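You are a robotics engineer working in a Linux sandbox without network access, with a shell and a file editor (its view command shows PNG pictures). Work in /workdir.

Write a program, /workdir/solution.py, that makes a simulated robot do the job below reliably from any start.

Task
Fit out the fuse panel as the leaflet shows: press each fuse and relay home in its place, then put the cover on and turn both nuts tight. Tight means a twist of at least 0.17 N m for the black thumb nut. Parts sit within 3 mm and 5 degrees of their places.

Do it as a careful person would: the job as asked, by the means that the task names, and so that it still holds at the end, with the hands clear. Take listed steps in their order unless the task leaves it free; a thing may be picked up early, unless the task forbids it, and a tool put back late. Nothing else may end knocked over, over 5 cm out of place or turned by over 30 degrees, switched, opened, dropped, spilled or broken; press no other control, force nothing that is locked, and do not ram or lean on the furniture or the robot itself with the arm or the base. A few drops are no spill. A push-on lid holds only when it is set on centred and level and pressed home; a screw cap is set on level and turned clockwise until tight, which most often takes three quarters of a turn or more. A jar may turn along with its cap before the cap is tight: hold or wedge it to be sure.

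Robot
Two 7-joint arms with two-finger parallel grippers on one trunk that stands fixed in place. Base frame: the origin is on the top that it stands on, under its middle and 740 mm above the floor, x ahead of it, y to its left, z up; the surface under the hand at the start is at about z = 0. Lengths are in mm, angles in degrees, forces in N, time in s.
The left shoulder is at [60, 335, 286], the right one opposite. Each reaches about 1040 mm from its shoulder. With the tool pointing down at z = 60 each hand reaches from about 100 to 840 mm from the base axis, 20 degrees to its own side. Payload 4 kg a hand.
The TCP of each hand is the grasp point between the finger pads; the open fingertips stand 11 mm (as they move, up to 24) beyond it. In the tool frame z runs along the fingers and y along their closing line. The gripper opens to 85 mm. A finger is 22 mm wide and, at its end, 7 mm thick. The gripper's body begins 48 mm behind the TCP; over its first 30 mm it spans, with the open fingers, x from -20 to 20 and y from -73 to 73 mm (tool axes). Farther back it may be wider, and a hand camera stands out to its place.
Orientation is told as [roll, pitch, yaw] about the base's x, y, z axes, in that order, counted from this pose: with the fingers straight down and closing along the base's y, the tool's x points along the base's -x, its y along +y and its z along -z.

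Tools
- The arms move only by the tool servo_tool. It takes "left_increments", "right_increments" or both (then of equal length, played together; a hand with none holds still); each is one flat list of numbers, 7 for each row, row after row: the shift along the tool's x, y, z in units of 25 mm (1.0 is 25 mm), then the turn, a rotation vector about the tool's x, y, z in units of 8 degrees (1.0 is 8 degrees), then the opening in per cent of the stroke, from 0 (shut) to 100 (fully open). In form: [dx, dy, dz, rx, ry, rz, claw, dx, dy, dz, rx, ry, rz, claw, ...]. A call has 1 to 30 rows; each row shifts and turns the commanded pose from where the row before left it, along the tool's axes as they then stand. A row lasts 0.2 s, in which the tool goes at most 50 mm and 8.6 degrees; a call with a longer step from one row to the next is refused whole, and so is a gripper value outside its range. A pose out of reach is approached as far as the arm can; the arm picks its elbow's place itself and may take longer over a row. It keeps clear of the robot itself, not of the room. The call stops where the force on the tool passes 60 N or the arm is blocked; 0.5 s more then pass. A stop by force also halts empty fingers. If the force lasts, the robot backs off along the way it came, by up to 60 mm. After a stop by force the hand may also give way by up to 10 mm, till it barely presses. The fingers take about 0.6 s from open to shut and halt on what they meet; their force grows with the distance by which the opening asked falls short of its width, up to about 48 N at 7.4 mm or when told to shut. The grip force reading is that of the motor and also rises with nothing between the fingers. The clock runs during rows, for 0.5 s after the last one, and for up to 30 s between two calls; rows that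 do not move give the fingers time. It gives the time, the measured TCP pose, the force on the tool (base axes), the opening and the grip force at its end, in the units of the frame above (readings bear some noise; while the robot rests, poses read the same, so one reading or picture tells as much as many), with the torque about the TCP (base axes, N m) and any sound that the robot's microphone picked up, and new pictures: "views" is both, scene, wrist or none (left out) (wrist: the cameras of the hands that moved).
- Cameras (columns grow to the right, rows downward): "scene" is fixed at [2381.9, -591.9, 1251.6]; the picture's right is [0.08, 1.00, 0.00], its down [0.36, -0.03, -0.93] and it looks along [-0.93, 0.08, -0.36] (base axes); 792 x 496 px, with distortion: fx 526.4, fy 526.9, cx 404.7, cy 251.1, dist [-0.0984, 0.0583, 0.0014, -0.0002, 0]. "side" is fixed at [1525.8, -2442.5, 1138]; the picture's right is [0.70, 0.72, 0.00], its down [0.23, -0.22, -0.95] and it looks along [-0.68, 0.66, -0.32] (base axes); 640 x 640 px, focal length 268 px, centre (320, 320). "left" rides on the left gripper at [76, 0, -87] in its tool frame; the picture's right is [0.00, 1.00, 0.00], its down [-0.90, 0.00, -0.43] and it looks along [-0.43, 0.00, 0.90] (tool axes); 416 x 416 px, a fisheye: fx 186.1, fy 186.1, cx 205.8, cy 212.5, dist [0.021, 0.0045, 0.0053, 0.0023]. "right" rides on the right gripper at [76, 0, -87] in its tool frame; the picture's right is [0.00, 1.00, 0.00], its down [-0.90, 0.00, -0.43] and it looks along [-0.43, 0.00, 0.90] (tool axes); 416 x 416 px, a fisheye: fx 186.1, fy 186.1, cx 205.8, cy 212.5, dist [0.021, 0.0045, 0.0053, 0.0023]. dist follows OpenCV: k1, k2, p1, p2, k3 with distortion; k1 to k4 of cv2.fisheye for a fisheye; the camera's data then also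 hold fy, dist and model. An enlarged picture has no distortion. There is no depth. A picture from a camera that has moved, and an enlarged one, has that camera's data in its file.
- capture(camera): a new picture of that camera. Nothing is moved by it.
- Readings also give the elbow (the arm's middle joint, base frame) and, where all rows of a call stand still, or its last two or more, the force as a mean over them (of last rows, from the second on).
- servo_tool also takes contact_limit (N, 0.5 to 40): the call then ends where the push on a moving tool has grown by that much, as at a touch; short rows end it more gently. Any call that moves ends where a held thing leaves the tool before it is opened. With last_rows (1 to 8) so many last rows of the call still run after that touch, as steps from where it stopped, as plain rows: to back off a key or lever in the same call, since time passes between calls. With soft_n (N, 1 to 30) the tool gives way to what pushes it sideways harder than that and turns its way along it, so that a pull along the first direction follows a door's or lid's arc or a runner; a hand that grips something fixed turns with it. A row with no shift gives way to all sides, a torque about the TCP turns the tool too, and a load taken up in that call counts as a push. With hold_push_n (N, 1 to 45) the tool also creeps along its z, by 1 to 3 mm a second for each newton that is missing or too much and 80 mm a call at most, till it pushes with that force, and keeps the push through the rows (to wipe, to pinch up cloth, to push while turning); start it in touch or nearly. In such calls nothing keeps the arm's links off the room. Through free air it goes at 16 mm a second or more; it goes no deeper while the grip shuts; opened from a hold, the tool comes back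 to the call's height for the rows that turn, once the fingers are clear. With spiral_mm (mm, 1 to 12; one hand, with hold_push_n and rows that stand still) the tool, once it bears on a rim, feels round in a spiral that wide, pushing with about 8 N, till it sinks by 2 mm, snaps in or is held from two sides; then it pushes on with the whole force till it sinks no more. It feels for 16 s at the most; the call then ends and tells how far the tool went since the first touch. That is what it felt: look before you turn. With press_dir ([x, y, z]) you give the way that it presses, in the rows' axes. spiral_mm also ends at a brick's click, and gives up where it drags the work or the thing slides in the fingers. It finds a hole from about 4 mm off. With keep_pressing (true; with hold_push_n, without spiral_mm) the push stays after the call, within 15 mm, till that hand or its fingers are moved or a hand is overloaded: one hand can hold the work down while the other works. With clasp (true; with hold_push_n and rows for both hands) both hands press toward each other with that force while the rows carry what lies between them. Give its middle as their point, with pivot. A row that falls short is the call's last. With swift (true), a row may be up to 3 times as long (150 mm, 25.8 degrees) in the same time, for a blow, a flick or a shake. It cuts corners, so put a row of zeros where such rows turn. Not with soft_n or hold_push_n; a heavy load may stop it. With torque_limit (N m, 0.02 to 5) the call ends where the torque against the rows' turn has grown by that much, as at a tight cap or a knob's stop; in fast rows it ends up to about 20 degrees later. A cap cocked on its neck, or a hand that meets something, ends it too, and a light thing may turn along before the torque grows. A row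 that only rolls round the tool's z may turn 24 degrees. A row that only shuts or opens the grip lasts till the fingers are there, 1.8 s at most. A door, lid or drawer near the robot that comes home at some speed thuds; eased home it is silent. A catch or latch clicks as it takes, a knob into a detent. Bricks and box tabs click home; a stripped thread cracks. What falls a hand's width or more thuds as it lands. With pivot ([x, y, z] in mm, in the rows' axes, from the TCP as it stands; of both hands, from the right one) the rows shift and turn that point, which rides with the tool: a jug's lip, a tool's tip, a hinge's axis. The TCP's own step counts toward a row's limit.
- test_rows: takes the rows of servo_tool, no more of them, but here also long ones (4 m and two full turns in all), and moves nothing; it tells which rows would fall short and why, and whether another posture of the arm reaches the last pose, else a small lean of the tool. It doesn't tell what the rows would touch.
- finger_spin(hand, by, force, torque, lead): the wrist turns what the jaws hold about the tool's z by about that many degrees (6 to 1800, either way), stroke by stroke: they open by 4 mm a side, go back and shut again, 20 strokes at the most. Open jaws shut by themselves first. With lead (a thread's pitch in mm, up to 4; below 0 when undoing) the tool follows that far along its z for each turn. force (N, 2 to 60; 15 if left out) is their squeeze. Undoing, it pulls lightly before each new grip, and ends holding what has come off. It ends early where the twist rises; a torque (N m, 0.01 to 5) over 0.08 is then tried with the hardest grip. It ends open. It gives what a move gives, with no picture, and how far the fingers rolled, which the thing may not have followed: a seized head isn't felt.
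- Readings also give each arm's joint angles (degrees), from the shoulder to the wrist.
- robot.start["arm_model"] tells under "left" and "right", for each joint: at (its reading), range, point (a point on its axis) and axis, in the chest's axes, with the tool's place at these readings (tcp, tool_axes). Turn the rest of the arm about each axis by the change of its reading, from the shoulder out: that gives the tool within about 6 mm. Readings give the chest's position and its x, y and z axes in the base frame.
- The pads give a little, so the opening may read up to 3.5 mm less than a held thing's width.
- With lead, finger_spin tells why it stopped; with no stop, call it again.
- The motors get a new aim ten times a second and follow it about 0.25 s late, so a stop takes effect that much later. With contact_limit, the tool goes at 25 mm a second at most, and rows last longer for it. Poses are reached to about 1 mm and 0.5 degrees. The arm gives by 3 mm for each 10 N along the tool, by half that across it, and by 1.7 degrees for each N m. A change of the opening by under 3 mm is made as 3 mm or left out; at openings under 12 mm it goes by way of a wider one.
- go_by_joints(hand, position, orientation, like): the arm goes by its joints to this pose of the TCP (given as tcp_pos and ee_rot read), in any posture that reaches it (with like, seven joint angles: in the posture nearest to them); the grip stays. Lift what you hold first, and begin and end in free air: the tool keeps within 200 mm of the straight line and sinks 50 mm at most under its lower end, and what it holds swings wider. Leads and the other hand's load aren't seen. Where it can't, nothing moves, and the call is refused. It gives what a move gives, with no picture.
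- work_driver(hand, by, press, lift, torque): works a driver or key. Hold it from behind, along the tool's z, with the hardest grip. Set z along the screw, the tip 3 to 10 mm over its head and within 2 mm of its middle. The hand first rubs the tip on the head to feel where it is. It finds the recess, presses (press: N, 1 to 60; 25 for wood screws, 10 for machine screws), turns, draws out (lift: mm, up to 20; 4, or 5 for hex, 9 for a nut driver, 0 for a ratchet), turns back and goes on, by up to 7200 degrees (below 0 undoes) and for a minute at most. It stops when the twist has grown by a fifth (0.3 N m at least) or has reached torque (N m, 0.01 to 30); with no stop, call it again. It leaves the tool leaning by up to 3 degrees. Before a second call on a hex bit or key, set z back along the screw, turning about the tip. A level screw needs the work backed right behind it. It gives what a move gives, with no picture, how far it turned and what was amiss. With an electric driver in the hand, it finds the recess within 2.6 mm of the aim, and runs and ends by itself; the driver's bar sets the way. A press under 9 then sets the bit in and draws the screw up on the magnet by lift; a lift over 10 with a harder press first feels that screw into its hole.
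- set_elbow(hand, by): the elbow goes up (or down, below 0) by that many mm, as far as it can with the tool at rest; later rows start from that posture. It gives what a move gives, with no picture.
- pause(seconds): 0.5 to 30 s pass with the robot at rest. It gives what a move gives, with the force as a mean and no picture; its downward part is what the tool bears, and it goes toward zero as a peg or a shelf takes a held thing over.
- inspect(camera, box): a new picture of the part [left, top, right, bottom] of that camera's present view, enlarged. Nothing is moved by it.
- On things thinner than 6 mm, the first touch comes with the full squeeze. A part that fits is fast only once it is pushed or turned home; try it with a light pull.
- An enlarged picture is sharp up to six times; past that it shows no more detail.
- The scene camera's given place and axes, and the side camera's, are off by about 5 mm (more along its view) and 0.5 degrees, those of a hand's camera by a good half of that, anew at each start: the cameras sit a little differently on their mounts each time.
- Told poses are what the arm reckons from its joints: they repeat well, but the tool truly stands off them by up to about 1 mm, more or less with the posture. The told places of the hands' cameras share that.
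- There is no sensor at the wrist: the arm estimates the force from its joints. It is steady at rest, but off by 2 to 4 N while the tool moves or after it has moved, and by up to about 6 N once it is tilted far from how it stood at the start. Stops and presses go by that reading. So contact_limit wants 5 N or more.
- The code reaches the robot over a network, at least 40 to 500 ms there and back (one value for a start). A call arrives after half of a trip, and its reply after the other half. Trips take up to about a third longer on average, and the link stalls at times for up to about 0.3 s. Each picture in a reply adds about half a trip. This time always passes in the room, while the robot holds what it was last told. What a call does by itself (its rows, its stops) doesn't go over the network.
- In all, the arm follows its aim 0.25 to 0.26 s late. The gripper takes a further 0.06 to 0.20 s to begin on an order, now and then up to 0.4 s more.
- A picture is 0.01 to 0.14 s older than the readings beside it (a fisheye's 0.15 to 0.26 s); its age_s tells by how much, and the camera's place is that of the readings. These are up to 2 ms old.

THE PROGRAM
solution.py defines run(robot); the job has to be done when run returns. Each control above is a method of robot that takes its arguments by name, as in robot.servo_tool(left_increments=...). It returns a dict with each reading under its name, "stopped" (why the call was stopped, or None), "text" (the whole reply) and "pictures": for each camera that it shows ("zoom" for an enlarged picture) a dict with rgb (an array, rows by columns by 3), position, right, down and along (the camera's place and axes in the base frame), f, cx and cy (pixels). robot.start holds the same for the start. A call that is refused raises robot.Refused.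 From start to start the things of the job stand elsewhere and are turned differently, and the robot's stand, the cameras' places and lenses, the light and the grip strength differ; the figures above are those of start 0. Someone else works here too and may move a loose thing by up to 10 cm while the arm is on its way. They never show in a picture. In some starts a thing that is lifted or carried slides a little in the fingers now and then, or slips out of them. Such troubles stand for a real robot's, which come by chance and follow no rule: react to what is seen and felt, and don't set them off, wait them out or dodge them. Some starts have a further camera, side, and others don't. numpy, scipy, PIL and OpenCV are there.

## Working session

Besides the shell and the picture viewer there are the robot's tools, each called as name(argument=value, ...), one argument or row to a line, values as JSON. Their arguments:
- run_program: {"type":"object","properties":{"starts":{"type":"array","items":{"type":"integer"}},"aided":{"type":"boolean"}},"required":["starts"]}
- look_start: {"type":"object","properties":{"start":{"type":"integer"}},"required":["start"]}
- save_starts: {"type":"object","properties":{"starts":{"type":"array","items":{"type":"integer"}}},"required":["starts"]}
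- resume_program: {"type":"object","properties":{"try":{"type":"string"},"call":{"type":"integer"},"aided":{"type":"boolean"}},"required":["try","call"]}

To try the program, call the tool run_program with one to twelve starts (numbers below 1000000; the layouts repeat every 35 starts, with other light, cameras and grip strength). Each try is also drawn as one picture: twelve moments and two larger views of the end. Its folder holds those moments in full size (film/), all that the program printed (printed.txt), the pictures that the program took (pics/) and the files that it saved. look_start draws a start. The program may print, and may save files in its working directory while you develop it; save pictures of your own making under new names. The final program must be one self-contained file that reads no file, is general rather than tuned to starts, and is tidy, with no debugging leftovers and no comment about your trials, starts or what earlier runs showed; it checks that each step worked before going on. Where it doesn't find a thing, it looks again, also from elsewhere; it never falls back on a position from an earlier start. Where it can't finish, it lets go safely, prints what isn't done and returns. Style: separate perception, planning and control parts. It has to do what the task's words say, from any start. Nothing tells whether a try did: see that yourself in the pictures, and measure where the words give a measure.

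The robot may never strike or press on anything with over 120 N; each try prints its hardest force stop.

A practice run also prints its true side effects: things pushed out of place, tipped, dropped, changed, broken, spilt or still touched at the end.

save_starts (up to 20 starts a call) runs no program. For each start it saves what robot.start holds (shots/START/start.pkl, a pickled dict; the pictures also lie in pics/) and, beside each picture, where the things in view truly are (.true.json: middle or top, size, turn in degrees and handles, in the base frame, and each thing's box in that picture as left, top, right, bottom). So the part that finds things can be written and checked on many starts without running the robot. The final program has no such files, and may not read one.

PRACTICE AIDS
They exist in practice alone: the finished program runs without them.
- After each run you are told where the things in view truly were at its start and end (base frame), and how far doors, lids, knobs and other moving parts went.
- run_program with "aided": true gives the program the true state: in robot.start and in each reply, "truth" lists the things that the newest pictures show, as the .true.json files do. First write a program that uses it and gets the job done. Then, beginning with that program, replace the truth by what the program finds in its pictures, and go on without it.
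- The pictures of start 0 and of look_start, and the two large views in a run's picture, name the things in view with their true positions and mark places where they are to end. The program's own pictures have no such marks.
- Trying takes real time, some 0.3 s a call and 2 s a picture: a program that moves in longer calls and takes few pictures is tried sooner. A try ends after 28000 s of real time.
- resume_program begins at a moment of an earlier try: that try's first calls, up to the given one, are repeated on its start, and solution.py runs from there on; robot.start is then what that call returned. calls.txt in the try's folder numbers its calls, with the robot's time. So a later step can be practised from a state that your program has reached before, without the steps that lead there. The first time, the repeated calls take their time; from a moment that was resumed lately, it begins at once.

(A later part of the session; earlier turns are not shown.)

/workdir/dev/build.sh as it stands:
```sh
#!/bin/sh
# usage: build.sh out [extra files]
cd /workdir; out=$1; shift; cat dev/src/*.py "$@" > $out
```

run_program(
  starts=[254,222,217,208,198,211,213,215,216,220,221,223],
)

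```text
start 254: the program ran to its end; ended at 3068 s after 1481 calls; force stops 1, the hardest at 60 N; side effects: none; picture: runs/056_start254/film.png
truly, at the start (base frame, mm): panel cover middle [862.0, 69.0, 34.0], turned 150.0 degrees; yellow blade fuse middle [312.0, -283.0, 4.0], turned -9.0 degrees; yellow blade fuse middle [172.0, -294.0, 4.0], turned 120.0 degrees; yellow blade fuse middle [503.0, 52.0, 4.0], turned -1.0 degrees; yellow blade fuse middle [163.0, -181.0, 4.0], turned -125.0 degrees; green blade fuse middle [394.0, 64.0, 4.0], turned -25.0 degrees; green blade fuse middle [202.0, -54.0, 4.0], turned -130.0 degrees; green blade fuse middle [126.0, 53.0, 4.0], turned -132.0 degrees; orange blade fuse middle [112.0, -118.0, 4.0], turned 11.0 degrees; orange blade fuse middle [574.0, -278.0, 4.0], turned -152.0 degrees; red blade fuse middle [489.0, -256.0, 4.0], turned 75.0 degrees; blue blade fuse middle [278.0, -302.0, 4.0], turned -143.0 degrees; blue blade fuse middle [392.0, -25.0, 7.0], turned 180.0 degrees; brown relay middle [238.0, 25.0, 14.0], turned 137.0 degrees; white relay middle [407.0, -235.0, 14.0], turned -82.0 degrees; black relay middle [570.0, 50.0, 14.0], turned -139.0 degrees
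truly, at the end (base frame, mm): panel cover middle [531.0, -88.0, 48.0], turned 0.0 degrees; yellow blade fuse middle [544.0, -136.0, 28.0], turned -180.0 degrees; yellow blade fuse middle [572.0, -90.0, 29.0], turned -180.0 degrees; yellow blade fuse middle [488.0, -136.0, 29.0], turned -180.0 degrees; yellow blade fuse middle [460.0, -90.0, 28.0], turned -180.0 degrees; green blade fuse middle [600.0, -90.0, 29.0], turned -180.0 degrees; green blade fuse middle [460.0, -136.0, 28.0], turned 0.0 degrees; green blade fuse middle [516.0, -90.0, 28.0], turned 180.0 degrees; orange blade fuse middle [600.0, -136.0, 28.0], turned 180.0 degrees; orange blade fuse middle [544.0, -90.0, 28.0], turned 180.0 degrees; red blade fuse middle [516.0, -136.0, 29.0], turned -180.0 degrees; blue blade fuse middle [488.0, -90.0, 29.0], turned -180.0 degrees; blue blade fuse middle [572.0, -136.0, 28.0], turned 0.0 degrees; brown relay middle [464.0, -38.0, 32.0], turned 0.0 degrees; white relay middle [508.0, -38.0, 32.0], turned 0.0 degrees; black relay middle [552.0, -38.0, 32.0], turned 0.0 degrees

start 222: the program ran to its end; ended at 3474 s after 1572 calls; force stops 0; side effects: none; picture: runs/056_start222/film.png
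truly, at the start (base frame, mm): panel cover middle [930.0, -132.0, 34.0], turned 83.0 degrees; yellow blade fuse middle [414.0, -334.0, 4.0], turned -149.0 degrees; yellow blade fuse middle [200.0, -234.0, 4.0], turned -26.0 degrees; yellow blade fuse middle [505.0, 52.0, 4.0], turned -17.0 degrees; yellow blade fuse middle [476.0, -232.0, 4.0], turned -50.0 degrees; green blade fuse middle [168.0, -33.0, 4.0], turned 8.0 degrees; green blade fuse middle [598.0, -254.0, 4.0], turned 69.0 degrees; green blade fuse middle [349.0, -216.0, 4.0], turned 167.0 degrees; orange blade fuse middle [220.0, 73.0, 4.0], turned -18.0 degrees; orange blade fuse middle [439.0, -102.0, 7.0], turned 0.0 degrees; red blade fuse middle [359.0, 55.0, 4.0], turned 124.0 degrees; blue blade fuse middle [746.0, 10.0, 4.0], turned 96.0 degrees; blue blade fuse middle [186.0, -103.0, 4.0], turned 28.0 degrees; brown relay middle [583.0, 52.0, 14.0], turned 61.0 degrees; white relay middle [428.0, 83.0, 14.0], turned -4.0 degrees; black relay middle [537.0, -262.0, 14.0], turned -72.0 degrees
truly, at the end (base frame, mm): panel cover middle [581.0, -88.0, 48.0], turned 180.0 degrees; yellow blade fuse middle [622.0, -90.0, 29.0], turned 180.0 degrees; yellow blade fuse middle [594.0, -136.0, 28.0], turned 0.0 degrees; yellow blade fuse middle [538.0, -136.0, 29.0], turned -180.0 degrees; yellow blade fuse middle [510.0, -90.0, 28.0], turned 180.0 degrees; green blade fuse middle [566.0, -90.0, 29.0], turned -180.0 degrees; green blade fuse middle [510.0, -136.0, 29.0], turned 180.0 degrees; green blade fuse middle [650.0, -90.0, 28.0], turned 0.0 degrees; orange blade fuse middle [650.0, -136.0, 28.0], turned 0.0 degrees; orange blade fuse middle [594.0, -90.0, 28.0], turned 0.0 degrees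; red blade fuse middle [566.0, -136.0, 28.0], turned 180.0 degrees; blue blade fuse middle [622.0, -136.0, 28.0], turned 180.0 degrees; blue blade fuse middle [538.0, -90.0, 29.0], turned -180.0 degrees; brown relay middle [514.0, -38.0, 32.0], turned 0.0 degrees; white relay middle [558.0, -38.0, 32.0], turned 0.0 degrees; black relay middle [602.0, -38.0, 32.0], turned 0.0 degrees

start 217: the program ran to its end; ended at 2894 s after 1409 calls; force stops 0; side effects: none; picture: runs/056_start217/film.png
truly, at the start (base frame, mm): panel cover middle [816.0, -237.0, 34.0], turned 22.0 degrees; yellow blade fuse middle [368.0, -187.0, 4.0], turned -89.0 degrees; yellow blade fuse middle [161.0, -171.0, 4.0], turned 26.0 degrees; yellow blade fuse middle [165.0, -30.0, 5.0], turned -172.0 degrees; yellow blade fuse middle [337.0, 20.0, 4.0], turned 163.0 degrees; green blade fuse middle [323.0, 81.0, 4.0], turned -11.0 degrees; green blade fuse middle [406.0, -168.0, 9.0], turned -90.0 degrees; green blade fuse middle [394.0, 30.0, 4.0], turned 81.0 degrees; orange blade fuse middle [419.0, -49.0, 8.0], turned -51.0 degrees; orange blade fuse middle [356.0, -274.0, 4.0], turned 126.0 degrees; red blade fuse middle [221.0, 67.0, 4.0], turned -162.0 degrees; blue blade fuse middle [452.0, -263.0, 4.0], turned -111.0 degrees; blue blade fuse middle [641.0, -21.0, 8.0], turned -60.0 degrees; brown relay middle [480.0, 44.0, 14.0], turned 37.0 degrees; white relay middle [476.0, -193.0, 14.0], turned 32.0 degrees; black relay middle [302.0, -57.0, 14.0], turned -45.0 degrees
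truly, at the end (base frame, mm): panel cover middle [531.0, -88.0, 48.0], turned 0.0 degrees; yellow blade fuse middle [544.0, -136.0, 28.0], turned 0.0 degrees; yellow blade fuse middle [460.0, -90.0, 28.0], turned -180.0 degrees; yellow blade fuse middle [572.0, -90.0, 28.0], turned 180.0 degrees; yellow blade fuse middle [488.0, -136.0, 28.0], turned -180.0 degrees; green blade fuse middle [600.0, -90.0, 29.0], turned -180.0 degrees; green blade fuse middle [516.0, -90.0, 29.0], turned 180.0 degrees; green blade fuse middle [460.0, -136.0, 29.0], turned -180.0 degrees; orange blade fuse middle [544.0, -90.0, 28.0], turned -180.0 degrees; orange blade fuse middle [600.0, -136.0, 29.0], turned 180.0 degrees; red blade fuse middle [516.0, -136.0, 29.0], turned -180.0 degrees; blue blade fuse middle [488.0, -90.0, 29.0], turned 180.0 degrees; blue blade fuse middle [572.0, -136.0, 29.0], turned -180.0 degrees; brown relay middle [464.0, -38.0, 32.0], turned 0.0 degrees; white relay middle [508.0, -38.0, 32.0], turned 0.0 degrees; black relay middle [552.0, -38.0, 32.0], turned 0.0 degrees

start 208: the program ran to its end; ended at 3092 s after 1379 calls; force stops 0; side effects: none; picture: runs/056_start208/film.png
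truly, at the start (base frame, mm): panel cover middle [942.0, 21.0, 34.0], turned 124.0 degrees; yellow blade fuse middle [614.0, -186.0, 5.0], turned -88.0 degrees; yellow blade fuse middle [464.0, -150.0, 8.0], turned -165.0 degrees; yellow blade fuse middle [535.0, -226.0, 4.0], turned -163.0 degrees; yellow blade fuse middle [539.0, 116.0, 4.0], turned -64.0 degrees; green blade fuse middle [685.0, -269.0, 4.0], turned 42.0 degrees; green blade fuse middle [368.0, 59.0, 4.0], turned -105.0 degrees; green blade fuse middle [443.0, 66.0, 4.0], turned -27.0 degrees; orange blade fuse middle [148.0, -182.0, 4.0], turned 19.0 degrees; orange blade fuse middle [150.0, -100.0, 4.0], turned 96.0 degrees; red blade fuse middle [378.0, -280.0, 4.0], turned 67.0 degrees; blue blade fuse middle [346.0, -218.0, 4.0], turned -151.0 degrees; blue blade fuse middle [248.0, -272.0, 4.0], turned 8.0 degrees; brown relay middle [603.0, 60.0, 14.0], turned 109.0 degrees; white relay middle [318.0, 129.0, 14.0], turned -146.0 degrees; black relay middle [439.0, -29.0, 18.0], turned 178.0 degrees
truly, at the end (base frame, mm): panel cover middle [581.0, -88.0, 48.0], turned 0.0 degrees; yellow blade fuse middle [538.0, -136.0, 29.0], turned 0.0 degrees; yellow blade fuse middle [510.0, -90.0, 29.0], turned 180.0 degrees; yellow blade fuse middle [594.0, -136.0, 29.0], turned 180.0 degrees; yellow blade fuse middle [622.0, -90.0, 29.0], turned -180.0 degrees; green blade fuse middle [650.0, -90.0, 28.0], turned -180.0 degrees; green blade fuse middle [510.0, -136.0, 28.0], turned -180.0 degrees; green blade fuse middle [566.0, -90.0, 29.0], turned -180.0 degrees; orange blade fuse middle [594.0, -90.0, 29.0], turned -180.0 degrees; orange blade fuse middle [650.0, -136.0, 29.0], turned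 -180.0 degrees; red blade fuse middle [566.0, -136.0, 29.0], turned 180.0 degrees; blue blade fuse middle [538.0, -90.0, 29.0], turned 180.0 degrees; blue blade fuse middle [622.0, -136.0, 29.0], turned -180.0 degrees; brown relay middle [514.0, -38.0, 32.0], turned 0.0 degrees; white relay middle [558.0, -38.0, 32.0], turned 0.0 degrees; black relay middle [602.0, -38.0, 32.0], turned 0.0 degrees

start 198: the program ran to its end; ended at 2730 s after 1344 calls; force stops 0; side effects: none; picture: runs/056_start198/film.png
truly, at the start (base frame, mm): panel cover middle [891.0, 93.0, 34.0], turned -95.0 degrees; yellow blade fuse middle [349.0, -4.0, 4.0], turned -10.0 degrees; yellow blade fuse middle [473.0, -44.0, 21.0], turned -58.0 degrees; yellow blade fuse middle [144.0, 7.0, 4.0], turned 137.0 degrees; yellow blade fuse middle [303.0, -250.0, 4.0], turned 3.0 degrees; green blade fuse middle [333.0, -308.0, 4.0], turned 155.0 degrees; green blade fuse middle [250.0, 134.0, 4.0], turned -65.0 degrees; green blade fuse middle [164.0, -69.0, 4.0], turned 1.0 degrees; orange blade fuse middle [444.0, -143.0, 4.0], turned 10.0 degrees; orange blade fuse middle [563.0, -230.0, 4.0], turned 58.0 degrees; red blade fuse middle [447.0, -3.0, 8.0], turned -180.0 degrees; blue blade fuse middle [494.0, 113.0, 4.0], turned 80.0 degrees; blue blade fuse middle [754.0, -166.0, 4.0], turned -62.0 degrees; brown relay middle [374.0, 103.0, 14.0], turned -89.0 degrees; white relay middle [259.0, 239.0, 14.0], turned 29.0 degrees; black relay middle [430.0, 147.0, 14.0], turned 87.0 degrees
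truly, at the end (base frame, mm): panel cover middle [581.0, -38.0, 48.0], turned 0.0 degrees; yellow blade fuse middle [622.0, -40.0, 29.0], turned 0.0 degrees; yellow blade fuse middle [594.0, -86.0, 28.0], turned 180.0 degrees; yellow blade fuse middle [510.0, -40.0, 28.0], turned -180.0 degrees; yellow blade fuse middle [538.0, -86.0, 29.0], turned 180.0 degrees; green blade fuse middle [650.0, -40.0, 29.0], turned 180.0 degrees; green blade fuse middle [566.0, -40.0, 28.0], turned -180.0 degrees; green blade fuse middle [510.0, -86.0, 29.0], turned -180.0 degrees; orange blade fuse middle [650.0, -86.0, 29.0], turned -180.0 degrees; orange blade fuse middle [594.0, -40.0, 28.0], turned 180.0 degrees; red blade fuse middle [566.0, -86.0, 28.0], turned -180.0 degrees; blue blade fuse middle [622.0, -86.0, 28.0], turned -180.0 degrees; blue blade fuse middle [538.0, -40.0, 29.0], turned 180.0 degrees; brown relay middle [514.0, 12.0, 32.0], turned 0.0 degrees; white relay middle [558.0, 12.0, 32.0], turned 0.0 degrees; black relay middle [602.0, 12.0, 32.0], turned 0.0 degrees

start 211: the program ran to its end; ended at 3276 s after 1345 calls; force stops 1, the hardest at 60 N; side effects: none; picture: runs/056_start211/film.png
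truly, at the start (base frame, mm): panel cover middle [941.0, -44.0, 34.0], turned 155.0 degrees; yellow blade fuse middle [414.0, -238.0, 4.0], turned 130.0 degrees; yellow blade fuse middle [224.0, -293.0, 4.0], turned 120.0 degrees; yellow blade fuse middle [519.0, 82.0, 4.0], turned -91.0 degrees; yellow blade fuse middle [480.0, 10.0, 4.0], turned 114.0 degrees; green blade fuse middle [600.0, -184.0, 7.0], turned -90.0 degrees; green blade fuse middle [314.0, -296.0, 4.0], turned 117.0 degrees; green blade fuse middle [342.0, 100.0, 4.0], turned 75.0 degrees; orange blade fuse middle [257.0, 76.0, 4.0], turned -20.0 degrees; orange blade fuse middle [203.0, -55.0, 4.0], turned -9.0 degrees; red blade fuse middle [380.0, -335.0, 4.0], turned -119.0 degrees; blue blade fuse middle [100.0, -28.0, 4.0], turned 79.0 degrees; blue blade fuse middle [413.0, 4.0, 7.0], turned 90.0 degrees; brown relay middle [516.0, -237.0, 14.0], turned -26.0 degrees; white relay middle [150.0, -223.0, 14.0], turned -17.0 degrees; black relay middle [98.0, 57.0, 14.0], turned 9.0 degrees
truly, at the end (base frame, mm): panel cover middle [531.0, -88.0, 48.0], turned 180.0 degrees; yellow blade fuse middle [572.0, -90.0, 29.0], turned 180.0 degrees; yellow blade fuse middle [488.0, -136.0, 29.0], turned -180.0 degrees; yellow blade fuse middle [460.0, -90.0, 29.0], turned -180.0 degrees; yellow blade fuse middle [544.0, -136.0, 29.0], turned -180.0 degrees; green blade fuse middle [460.0, -136.0, 29.0], turned -180.0 degrees; green blade fuse middle [516.0, -90.0, 28.0], turned 180.0 degrees; green blade fuse middle [600.0, -90.0, 29.0], turned -180.0 degrees; orange blade fuse middle [600.0, -136.0, 28.0], turned -180.0 degrees; orange blade fuse middle [544.0, -90.0, 29.0], turned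 -180.0 degrees; red blade fuse middle [516.0, -136.0, 29.0], turned -180.0 degrees; blue blade fuse middle [572.0, -136.0, 28.0], turned -180.0 degrees; blue blade fuse middle [488.0, -90.0, 29.0], turned 0.0 degrees; brown relay middle [464.0, -38.0, 32.0], turned 0.0 degrees; white relay middle [508.0, -38.0, 32.0], turned 0.0 degrees; black relay middle [552.0, -38.0, 32.0], turned 0.0 degrees

start 213: the program ran to its end; ended at 3080 s after 1386 calls; force stops 0; side effects: none; picture: runs/056_start213/film.png
truly, at the start (base frame, mm): panel cover middle [881.0, -10.0, 34.0], turned 138.0 degrees; yellow blade fuse middle [491.0, -237.0, 4.0], turned -64.0 degrees; yellow blade fuse middle [529.0, 108.0, 4.0], turned -80.0 degrees; yellow blade fuse middle [235.0, 116.0, 4.0], turned -111.0 degrees; yellow blade fuse middle [440.0, 93.0, 4.0], turned -176.0 degrees; green blade fuse middle [149.0, -31.0, 4.0], turned 125.0 degrees; green blade fuse middle [300.0, -163.0, 4.0], turned 54.0 degrees; green blade fuse middle [153.0, -176.0, 4.0], turned 67.0 degrees; orange blade fuse middle [595.0, -237.0, 4.0], turned -174.0 degrees; orange blade fuse middle [435.0, -110.0, 7.0], turned -4.0 degrees; red blade fuse middle [508.0, -139.0, 5.0], turned -106.0 degrees; blue blade fuse middle [609.0, 88.0, 4.0], turned -33.0 degrees; blue blade fuse middle [685.0, -62.0, 11.0], turned 59.0 degrees; brown relay middle [215.0, 55.0, 16.0], turned 127.0 degrees; white relay middle [338.0, -268.0, 14.0], turned -39.0 degrees; black relay middle [397.0, 169.0, 14.0], turned 96.0 degrees
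truly, at the end (base frame, mm): panel cover middle [581.0, -38.0, 48.0], turned 180.0 degrees; yellow blade fuse middle [594.0, -86.0, 29.0], turned 180.0 degrees; yellow blade fuse middle [538.0, -86.0, 28.0], turned 0.0 degrees; yellow blade fuse middle [622.0, -40.0, 28.0], turned -180.0 degrees; yellow blade fuse middle [510.0, -40.0, 29.0], turned -180.0 degrees; green blade fuse middle [510.0, -86.0, 29.0], turned 180.0 degrees; green blade fuse middle [650.0, -40.0, 29.0], turned 180.0 degrees; green blade fuse middle [566.0, -40.0, 29.0], turned 0.0 degrees; orange blade fuse middle [650.0, -86.0, 29.0], turned 0.0 degrees; orange blade fuse middle [594.0, -40.0, 29.0], turned 180.0 degrees; red blade fuse middle [566.0, -86.0, 28.0], turned 0.0 degrees; blue blade fuse middle [538.0, -40.0, 28.0], turned -180.0 degrees; blue blade fuse middle [622.0, -86.0, 29.0], turned 0.0 degrees; brown relay middle [514.0, 12.0, 32.0], turned 0.0 degrees; white relay middle [557.0, 12.0, 32.0], turned 0.0 degrees; black relay middle [602.0, 12.0, 32.0], turned 0.0 degrees

start 215: the program ran to its end; ended at 2848 s after 1386 calls; force stops 0; side effects: none; picture: runs/056_start215/film.png
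truly, at the start (base frame, mm): panel cover middle [873.0, 52.0, 34.0], turned -73.0 degrees; yellow blade fuse middle [460.0, 43.0, 9.0], turned 90.0 degrees; yellow blade fuse middle [225.0, 139.0, 4.0], turned -58.0 degrees; yellow blade fuse middle [634.0, 94.0, 4.0], turned 176.0 degrees; yellow blade fuse middle [403.0, -241.0, 4.0], turned -23.0 degrees; green blade fuse middle [732.0, -170.0, 4.0], turned -84.0 degrees; green blade fuse middle [455.0, -105.0, 8.0], turned -178.0 degrees; green blade fuse middle [346.0, 106.0, 4.0], turned 102.0 degrees; orange blade fuse middle [665.0, -174.0, 4.0], turned -157.0 degrees; orange blade fuse middle [535.0, 84.0, 4.0], turned 99.0 degrees; red blade fuse middle [329.0, -230.0, 4.0], turned 132.0 degrees; blue blade fuse middle [224.0, -90.0, 6.0], turned 180.0 degrees; blue blade fuse middle [474.0, -235.0, 4.0], turned 22.0 degrees; brown relay middle [523.0, -158.0, 14.0], turned -175.0 degrees; white relay middle [221.0, -21.0, 16.0], turned 158.0 degrees; black relay middle [489.0, -304.0, 14.0], turned -92.0 degrees
truly, at the end (base frame, mm): panel cover middle [581.0, -38.0, 48.0], turned 0.0 degrees; yellow blade fuse middle [538.0, -86.0, 28.0], turned 0.0 degrees; yellow blade fuse middle [594.0, -86.0, 29.0], turned 180.0 degrees; yellow blade fuse middle [622.0, -40.0, 29.0], turned 180.0 degrees; yellow blade fuse middle [510.0, -40.0, 28.0], turned -180.0 degrees; green blade fuse middle [566.0, -40.0, 28.0], turned -180.0 degrees; green blade fuse middle [510.0, -86.0, 29.0], turned 180.0 degrees; green blade fuse middle [650.0, -40.0, 28.0], turned -180.0 degrees; orange blade fuse middle [650.0, -86.0, 29.0], turned 0.0 degrees; orange blade fuse middle [594.0, -40.0, 29.0], turned -180.0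 degrees; red blade fuse middle [566.0, -86.0, 28.0], turned 180.0 degrees; blue blade fuse middle [538.0, -40.0, 29.0], turned -180.0 degrees; blue blade fuse middle [622.0, -86.0, 29.0], turned 180.0 degrees; brown relay middle [513.0, 12.0, 32.0], turned 0.0 degrees; white relay middle [558.0, 12.0, 32.0], turned 0.0 degrees; black relay middle [602.0, 12.0, 32.0], turned 0.0 degrees

start 216: the program ran to its end; ended at 3322 s after 1288 calls; force stops 0; side effects: none; picture: runs/056_start216/film.png
truly, at the start (base frame, mm): panel cover middle [916.0, 174.0, 34.0], turned 76.0 degrees; yellow blade fuse middle [402.0, -276.0, 4.0], turned -107.0 degrees; yellow blade fuse middle [539.0, -260.0, 4.0], turned -163.0 degrees; yellow blade fuse middle [453.0, 13.0, 8.0], turned 174.0 degrees; yellow blade fuse middle [544.0, -182.0, 4.0], turned -163.0 degrees; green blade fuse middle [177.0, 22.0, 4.0], turned 3.0 degrees; green blade fuse middle [222.0, -45.0, 5.0], turned -180.0 degrees; green blade fuse middle [272.0, 99.0, 4.0], turned -18.0 degrees; orange blade fuse middle [569.0, 101.0, 4.0], turned -34.0 degrees; orange blade fuse middle [458.0, 91.0, 4.0], turned -115.0 degrees; red blade fuse middle [370.0, 94.0, 4.0], turned -159.0 degrees; blue blade fuse middle [220.0, -199.0, 4.0], turned 41.0 degrees; blue blade fuse middle [341.0, -213.0, 4.0], turned 123.0 degrees; brown relay middle [312.0, -308.0, 14.0], turned -106.0 degrees; white relay middle [411.0, -150.0, 14.0], turned 99.0 degrees; black relay middle [495.0, -157.0, 14.0], turned -78.0 degrees
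truly, at the end (base frame, mm): panel cover middle [581.0, -38.0, 48.0], turned 0.0 degrees; yellow blade fuse middle [622.0, -40.0, 29.0], turned -180.0 degrees; yellow blade fuse middle [594.0, -86.0, 29.0], turned 0.0 degrees; yellow blade fuse middle [510.0, -40.0, 29.0], turned -180.0 degrees; yellow blade fuse middle [538.0, -86.0, 29.0], turned 180.0 degrees; green blade fuse middle [510.0, -86.0, 29.0], turned -180.0 degrees; green blade fuse middle [650.0, -40.0, 28.0], turned 0.0 degrees; green blade fuse middle [566.0, -40.0, 29.0], turned -180.0 degrees; orange blade fuse middle [650.0, -86.0, 28.0], turned -180.0 degrees; orange blade fuse middle [594.0, -40.0, 29.0], turned -180.0 degrees; red blade fuse middle [566.0, -86.0, 28.0], turned -180.0 degrees; blue blade fuse middle [622.0, -86.0, 28.0], turned -180.0 degrees; blue blade fuse middle [538.0, -40.0, 29.0], turned 180.0 degrees; brown relay middle [513.0, 12.0, 32.0], turned 0.0 degrees; white relay middle [558.0, 12.0, 32.0], turned 0.0 degrees; black relay middle [602.0, 12.0, 32.0], turned 0.0 degrees

start 220: the program ran to its end; ended at 2980 s after 1408 calls; force stops 0; side effects: none; picture: runs/056_start220/film.png
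truly, at the start (base frame, mm): panel cover middle [860.0, -34.0, 34.0], turned 126.0 degrees; yellow blade fuse middle [438.0, 56.0, 4.0], turned -82.0 degrees; yellow blade fuse middle [262.0, -251.0, 4.0], turned 58.0 degrees; yellow blade fuse middle [508.0, -210.0, 4.0], turned -85.0 degrees; yellow blade fuse middle [510.0, 2.0, 7.0], turned 90.0 degrees; green blade fuse middle [340.0, 121.0, 4.0], turned 146.0 degrees; green blade fuse middle [443.0, -242.0, 4.0], turned 160.0 degrees; green blade fuse middle [423.0, -79.0, 20.0], turned 78.0 degrees; orange blade fuse middle [107.0, -120.0, 4.0], turned -29.0 degrees; orange blade fuse middle [555.0, 80.0, 4.0], turned 0.0 degrees; red blade fuse middle [333.0, -57.0, 4.0], turned -7.0 degrees; blue blade fuse middle [412.0, 116.0, 4.0], turned -63.0 degrees; blue blade fuse middle [385.0, -16.0, 7.0], turned 0.0 degrees; brown relay middle [104.0, -22.0, 14.0], turned 89.0 degrees; white relay middle [338.0, -318.0, 14.0], turned -100.0 degrees; black relay middle [416.0, -125.0, 18.0], turned 56.0 degrees
truly, at the end (base frame, mm): panel cover middle [531.0, -89.0, 48.0], turned 0.0 degrees; yellow blade fuse middle [460.0, -90.0, 29.0], turned -180.0 degrees; yellow blade fuse middle [572.0, -90.0, 29.0], turned -180.0 degrees; yellow blade fuse middle [544.0, -136.0, 29.0], turned 180.0 degrees; yellow blade fuse middle [488.0, -136.0, 28.0], turned -180.0 degrees; green blade fuse middle [600.0, -90.0, 29.0], turned -180.0 degrees; green blade fuse middle [516.0, -90.0, 29.0], turned 180.0 degrees; green blade fuse middle [460.0, -136.0, 29.0], turned -180.0 degrees; orange blade fuse middle [600.0, -136.0, 28.0], turned 0.0 degrees; orange blade fuse middle [544.0, -90.0, 28.0], turned 180.0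 degrees; red blade fuse middle [516.0, -136.0, 29.0], turned -180.0 degrees; blue blade fuse middle [488.0, -90.0, 29.0], turned -180.0 degrees; blue blade fuse middle [572.0, -136.0, 28.0], turned 180.0 degrees; brown relay middle [464.0, -38.0, 32.0], turned 0.0 degrees; white relay middle [508.0, -38.0, 32.0], turned 0.0 degrees; black relay middle [552.0, -38.0, 32.0], turned 0.0 degrees

start 221: the program ran to its end; ended at 2860 s after 1399 calls; force stops 0; side effects: none; picture: runs/056_start221/film.png
truly, at the start (base frame, mm): panel cover middle [922.0, 7.0, 34.0], turned 91.0 degrees; yellow blade fuse middle [201.0, 101.0, 4.0], turned -52.0 degrees; yellow blade fuse middle [436.0, -225.0, 4.0], turned -167.0 degrees; yellow blade fuse middle [148.0, -68.0, 4.0], turned 142.0 degrees; yellow blade fuse middle [551.0, 98.0, 4.0], turned -169.0 degrees; green blade fuse middle [658.0, -241.0, 4.0], turned 102.0 degrees; green blade fuse middle [348.0, 72.0, 4.0], turned -157.0 degrees; green blade fuse middle [415.0, -59.0, 6.0], turned 85.0 degrees; orange blade fuse middle [160.0, -143.0, 4.0], turned -104.0 degrees; orange blade fuse middle [299.0, -57.0, 4.0], turned -27.0 degrees; red blade fuse middle [477.0, 72.0, 4.0], turned 122.0 degrees; blue blade fuse middle [229.0, 53.0, 4.0], turned 90.0 degrees; blue blade fuse middle [264.0, -209.0, 4.0], turned -179.0 degrees; brown relay middle [364.0, -286.0, 14.0], turned 156.0 degrees; white relay middle [226.0, -102.0, 17.0], turned -180.0 degrees; black relay middle [461.0, 13.0, 14.0], turned -107.0 degrees
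truly, at the end (base frame, mm): panel cover middle [581.0, -88.0, 48.0], turned 180.0 degrees; yellow blade fuse middle [594.0, -136.0, 28.0], turned 180.0 degrees; yellow blade fuse middle [510.0, -90.0, 28.0], turned 180.0 degrees; yellow blade fuse middle [538.0, -136.0, 28.0], turned -180.0 degrees; yellow blade fuse middle [622.0, -90.0, 28.0], turned 180.0 degrees; green blade fuse middle [650.0, -90.0, 29.0], turned -180.0 degrees; green blade fuse middle [510.0, -136.0, 28.0], turned -180.0 degrees; green blade fuse middle [566.0, -90.0, 28.0], turned -180.0 degrees; orange blade fuse middle [594.0, -90.0, 28.0], turned 180.0 degrees; orange blade fuse middle [650.0, -136.0, 29.0], turned -180.0 degrees; red blade fuse middle [566.0, -136.0, 28.0], turned -180.0 degrees; blue blade fuse middle [538.0, -90.0, 28.0], turned -180.0 degrees; blue blade fuse middle [622.0, -136.0, 29.0], turned -180.0 degrees; brown relay middle [514.0, -38.0, 32.0], turned 0.0 degrees; white relay middle [557.0, -38.0, 32.0], turned 0.0 degrees; black relay middle [602.0, -38.0, 32.0], turned 0.0 degrees

start 223: the program ran to its end; ended at 2705 s after 1344 calls; force stops 2, the hardest at 60 N; side effects: none; picture: runs/056_start223/film.png
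truly, at the start (base frame, mm): panel cover middle [920.0, -34.0, 34.0], turned 11.0 degrees; yellow blade fuse middle [320.0, -172.0, 4.0], turned 75.0 degrees; yellow blade fuse middle [339.0, 107.0, 4.0], turned 55.0 degrees; yellow blade fuse middle [264.0, 87.0, 4.0], turned -44.0 degrees; yellow blade fuse middle [261.0, -159.0, 4.0], turned 43.0 degrees; green blade fuse middle [490.0, -208.0, 4.0], turned -40.0 degrees; green blade fuse middle [578.0, 56.0, 4.0], turned 90.0 degrees; green blade fuse middle [158.0, 106.0, 4.0], turned -161.0 degrees; orange blade fuse middle [218.0, -78.0, 6.0], turned -180.0 degrees; orange blade fuse middle [616.0, -236.0, 4.0], turned 151.0 degrees; red blade fuse middle [455.0, 106.0, 4.0], turned -112.0 degrees; blue blade fuse middle [229.0, -7.0, 4.0], turned 36.0 degrees; blue blade fuse middle [483.0, -128.0, 7.0], turned -90.0 degrees; brown relay middle [244.0, -216.0, 14.0], turned 85.0 degrees; white relay middle [442.0, -62.0, 15.0], turned 0.0 degrees; black relay middle [543.0, 133.0, 14.0], turned -123.0 degrees
truly, at the end (base frame, mm): panel cover middle [581.0, -38.0, 48.0], turned 0.0 degrees; yellow blade fuse middle [622.0, -40.0, 29.0], turned 180.0 degrees; yellow blade fuse middle [594.0, -86.0, 29.0], turned -180.0 degrees; yellow blade fuse middle [510.0, -40.0, 29.0], turned -180.0 degrees; yellow blade fuse middle [538.0, -86.0, 28.0], turned -180.0 degrees; green blade fuse middle [510.0, -86.0, 29.0], turned 180.0 degrees; green blade fuse middle [566.0, -40.0, 29.0], turned -180.0 degrees; green blade fuse middle [650.0, -40.0, 29.0], turned 180.0 degrees; orange blade fuse middle [594.0, -40.0, 28.0], turned 180.0 degrees; orange blade fuse middle [650.0, -86.0, 28.0], turned 180.0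 degrees; red blade fuse middle [566.0, -86.0, 28.0], turned 180.0 degrees; blue blade fuse middle [622.0, -86.0, 28.0], turned 0.0 degrees; blue blade fuse middle [538.0, -40.0, 29.0], turned 0.0 degrees; brown relay middle [513.0, 12.0, 32.0], turned 0.0 degrees; white relay middle [557.0, 12.0, 32.0], turned 0.0 degrees; black relay middle [602.0, 12.0, 32.0], turned -1.0 degrees
```

```bash
cd /workdir; python dev/s.py 056 '*' 700 | grep -v "is fitted out"; grep -c "is fitted out" runs/056*/log.txt | cut -d: -f2 | tr '\n' ' '; grep -l "leant" runs/056*/log.txt; echo; cat tmp/m[12].txt | wc -l; grep -h "<\|short\|Trace" tmp/m[12].txt | cut -c1-260 | head -30
```

```text
056_start198 [2730s c1344] S....p..d..p.l...p.....ld..
056_start208 [3092s c1379] S..p..p......d.......ld.d.d
056_start211 [3276s c1344] S....p.......d.d....gr.ld..@
056_start213 [3080s c1386] S....p........d..@..d.ld@..d@
056_start215 [2848s c1386] S....
   [541s c296|flasher relay] the right jaws shut to 32.9 mm on the flasher relay.dl@p.............ld.d
   [1961s c1103|thumb nut] the thumb nut slipped from the left hand.ld@.
056_start216 [3322s c1288] S....p.............ld..@
056_start217 [2894s c1409] S....p...
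   [831s c450|yellow fuse] the right jaws shut to 0.0 mm on the yellow fuse.ld.d
   [1034s c554|yellow fuse] the yellow fuse slipped from the right hand.l....d....d.ld..
056_start220 [2980s c1408] S....p...d..l...p..d..d.ld..
056_start221 [2860s c1399] S....p..p...d.d.......ld.d.@
056_start222 [3474s c1572] S....p.@.......d....p.ld.d.d<2740s c1272 thud>
   [2740s c1272|thumb nut] the thumb nut slipped from the left hand.llllSdd
056_start223 [2705s c1344] S....p...p.l....p.....ld..@
056_start254 [3068s c1481] S..@..p..d..p...d...d...ldd..
   [2573s c1320|thumb nut] the thumb nut slipped from the right hand.ld@
1 1 1 1 1 1 1 1 1 1 1 1 
2
```

```bash
cd /workdir; pgrep -af mock.py; cat tmp/m1.txt tmp/m2.txt 2>/dev/null | cut -c1-200 | tail -40; ls dev dev/src; wc -l dev/src/*
```

```text
bash: line 257: setsid: command not found
bash: line 257: setsid: command not found
dev:
ba.py
base.py
build.sh
dbg.py
ed.py
exp_motion.py
hard.py
l.sh
lib.py
m.py
mock.py
mos.py
pf.py
py
res.py
s.py
sheet.py
short.py
src
u.py
v.py
why.py

dev/src:
a_head.py
b_models.py
c_see.py
d_plan.py
e_arm.py
f_job.py
  171 dev/src/a_head.py
  273 dev/src/b_models.py
  339 dev/src/c_see.py
  421 dev/src/d_plan.py
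  209 dev/src/e_arm.py
  555 dev/src/f_job.py
 1968 total
```

```bash
cd /workdir/dev; cat mock.py | head -150; (nohup ./py mock.py 100 160 > ../tmp/m1.txt 2>&1 &) ; (nohup ./py mock.py 200 260 > ../tmp/m2.txt 2>&1 &); cd ..; dev/build.sh solution.py; wc solution.py
```

```text
"""mock.py first last: the job's planning on a kinematic stand-in with perfect sight"""
from why import *
import lib,glob,time,traceback,os
F='/workdir/keep/layouts.pkl'
if not os.path.exists(F):
    L={}
    for d in sorted(glob.glob('/workdir/runs/04[6-9]_*')+glob.glob('/workdir/runs/05*_start*')):
        s=int(d.split('start')[-1])
        try: ev=Run(d).events
        except Exception: continue
        S=[e for e in ev if e['tag']=='state']
        if len(S)<16: continue
        sc=rebuild(S[0]).scene
        L[s%35]=dict(panel=sc.panel,leaflet=sc.leaflet,things=[(LEAFLET.index(k),t.T) for k in LEAFLET for t in sc.loose(k)])
    pickle.dump(L,open(F,'wb'))
L=pickle.load(open(F,'rb'))
class W: pass
def flat(kind,T):
    f=kind.form
    c=[r for r in f.rests if f is NUT or f is COVER or abs(r[2,2])<0.5 and (f is not FUSE or r[2,3]<5)]
    if f is FUSE: c+= [c[0]@spins(2)[1]]
    if f is FLASHER or f is NUT and abs(T[2,2])<0.7:
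        R=swing(T[:3,2],T[:3,2]*(X+Y)+1e-6*X)@T[:3,:3];return pose((*T[:2,3],15.4 if f is FLASHER else 12),R)
    r=max(c,key=lambda r:r[2,:3]@T[2,:3])
    return pose((*T[:2,3],r[2,3]),swing(T[:3,:3]@r[2,:3],Z)@T[:3,:3])
def play(self,path,**o):
    for T in list(path)[3::4]+[path[-1]]:
        q=self.chain.solve(self.joints,T)
        if q is None or self.chain.room(q).min()<-1: W.ev.append(f'short:{self.side[0]}{T[:3,3].round()}'+traceback.extract_stack()[-3].name+'/'+traceback.extract_stack()[-4].name);self.aim=self.T;return None
        self.joints,self.T=q,T
    self.aim=self.T
    if not self.hold: self.width=self.opening
def swing_to(self,goal,posture): self.trail.append(self.joints);self.joints,self.T,self.aim=posture,goal,goal
def feel(self,shift,force,step=2):
    hit=False
    if self.hold and shift[2]<0:
        low=place(self.T@self.hold.boxes,cuboid(1,1,1))[...,2].min()
        if low<-shift[2]: shift,hit=-low*Z,True
    self.play([shifted(self.aim,shift)]);return hit
def open_(self,opening):
    if self.hold and W.drop: W.truth.append(Thing(self.hold.kind,flat(self.hold.kind,self.T@self.hold.T),0.7))
    self.hold=None;self.width=self.opening=min(float(opening),85)
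def shut(self,hold,a,b):
    self.hold,self.width,self.opening=hold,hold.width,0
    W.truth=[t for t in W.truth if t.kind is not hold.kind or length((t.T-self.T@hold.T)[:3,3])>25]
def rub(self,shift,force):
    t=min(W.truth,key=lambda t:length(t.T[:3,3]-place(self.T,24*Z)));t.T=flat(t.kind,shifted(t.T,shift));self.play([shifted(self.aim,shift)])
Arm.play,Arm.swing_to,Arm.feel,Arm.open,Arm.shut,Arm.rub=play,swing_to,feel,open_,shut,rub
Arm.look=lambda s,t,r:t
lib.refine=lambda sh,c,T,*a,**k:(T,0.8)
Scene.floor=lambda s,v,h:None
lib.spot=lambda v,k,p:[Thing(k,t.T,0.6) for t in W.truth if t.kind is k and np.abs(t.T[:2,3]-v[:2]).max()<85]
lib.spot_cover=lambda v,k,p:[Thing(k,t.T,0.6) for t in W.truth if t.kind is k and np.abs(t.T[:2,3]-v[:2]).max()<250]
def locate(th,views):
    c=[t for t in W.truth if t.kind is th.kind and length((t.T-th.T)[:2,3])<20]
    return Thing(th.kind,c[0].T,0.7) if c else Thing(th.kind,th.T,0.0)
lib.locate=locate
def put(self,arm,seat):
    hold=arm.hold;seat=self.offer(arm,seat);arm.move(seat@inverse(hold.T));f=hold.kind.form
    if f in PLUGS and W.rng.random()<0.3:
        arm.open(hold.width+5);arm.move(shifted(arm.T,HOVER*Z));grip=seat@inverse(hold.T)
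        on=pose(seat[:3,3]+(bulk(f.boxes[0])[2]+fingertip(0))*Z,upright(grip[:3,:3]));self.use(arm).open(0);self.travel(arm,[[shifted(on,30*Z),on]]);arm.move(on)
    self.note_done(arm,hold.kind,seat);W.ev.append('.')
Job.plug_in=Job.put_cover=Job.put_nut=put
def wrap(name,tag):
    f=getattr(Job,name)
    def g(self,*a):
        W.ev.append(tag);old=W.drop;W.drop=name in('set_down','recover')
        try:
            r=f(self,*a)
            if r is False: W.ev.append('H')
            return r
        finally: W.drop=old
    setattr(Job,name,g)
for n,t in (('set_down','d'),('drag','g'),('recover','!'),('survey','S'),('hand_over','')): wrap(n,t)
lib.print=lambda m:W.ev.append('<'+m[9:]+'>')
_t=Job.travel
def travel(self,arm,paths):
    try: return _t(self,arm,paths)
    except Setback as e:
        W.ev.append(traceback.extract_stack()[-2].name)
        f=lambda L:[(LEAFLET.index(t.kind),t.T,t.score) for t in L]
        if not W.fail: W.fail=dict(tag='travel',msg=str(e),side=arm.side,goals=paths,trail=list(arm.trail),now=[(a.T,a.joints,a.width,a.hold and (LEAFLET.index(a.hold.kind),a.hold.T,a.hold.width)) for a in self.arms],panel=self.scene.panel,leaflet=self.scene.leaflet,sighted=f(self.scene.sighted),seated=f(self.scene.seated))
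        raise
Job.travel=travel
def world(seed):
    W.rng=rng=np.random.default_rng(seed);lay=L[sorted(L)[seed%len(L)]];W.ev=[];W.drop=False;W.fail=None
    job=Job(Rb);job.scene=Scene(lay['panel'],shifted(lay['leaflet'],rng.uniform(-8,8,3)*(X+Y)))
    for a in job.arms: a.grey=np.ones(3)*rng.choice([150,150,150,245]);a.stopped=None
    W.truth=[Thing(LEAFLET[k],T if T[2,3]>LEAFLET[k].form.rests[0,2,3]+2.5 else flat(LEAFLET[k],T),0.7) for k,T in lay['things']]
    for t in W.truth:
        if rng.random()<0.3:
            for _ in range(20):
                T=flat(t.kind,pose(t.T[:3,3]+rng.uniform(40,100)*turn(Z,rng.uniform(0,360))@X,turn(Z,rng.uniform(-40,40))@t.T[:3,:3]))
                obs=np.vstack([job.scene.fixed()[1:],*(o.boxes for o in W.truth if o is not t)])
                if -390<T[1,3] and 20<T[0,3]<1000 and clearance((T@t.kind.form.boxes)[None],obs,8)[0]>=8: t.T=T;break
    return job
if __name__=='__main__':
  for seed in range(int(sys.argv[1]),int(sys.argv[2])):
    t0=time.time();job=world(seed)
    try:
        for a in job.arms: a.joints=a.chain.home();a.T=a.aim=a.chain.forward(a.joints)[0]
        job.persist(job.survey);job.work();job.persist(job.withdraw)
    except Exception: W.ev.append(traceback.format_exc()[-400:])
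    miss=[(t.kind.name,t.T[:3,3].round()) for t in W.truth][:1] if any(map(job.scene.wanted,LEAFLET)) else 'OK'
    if W.fail: pickle.dump(W.fail,open(f'/workdir/tmp/fail{seed}.pkl','wb'))
    print(seed,f'{time.time()-t0:.0f}s',miss,''.join(W.ev)[:400],flush=True)
 1968 11965 97029 solution.py
```

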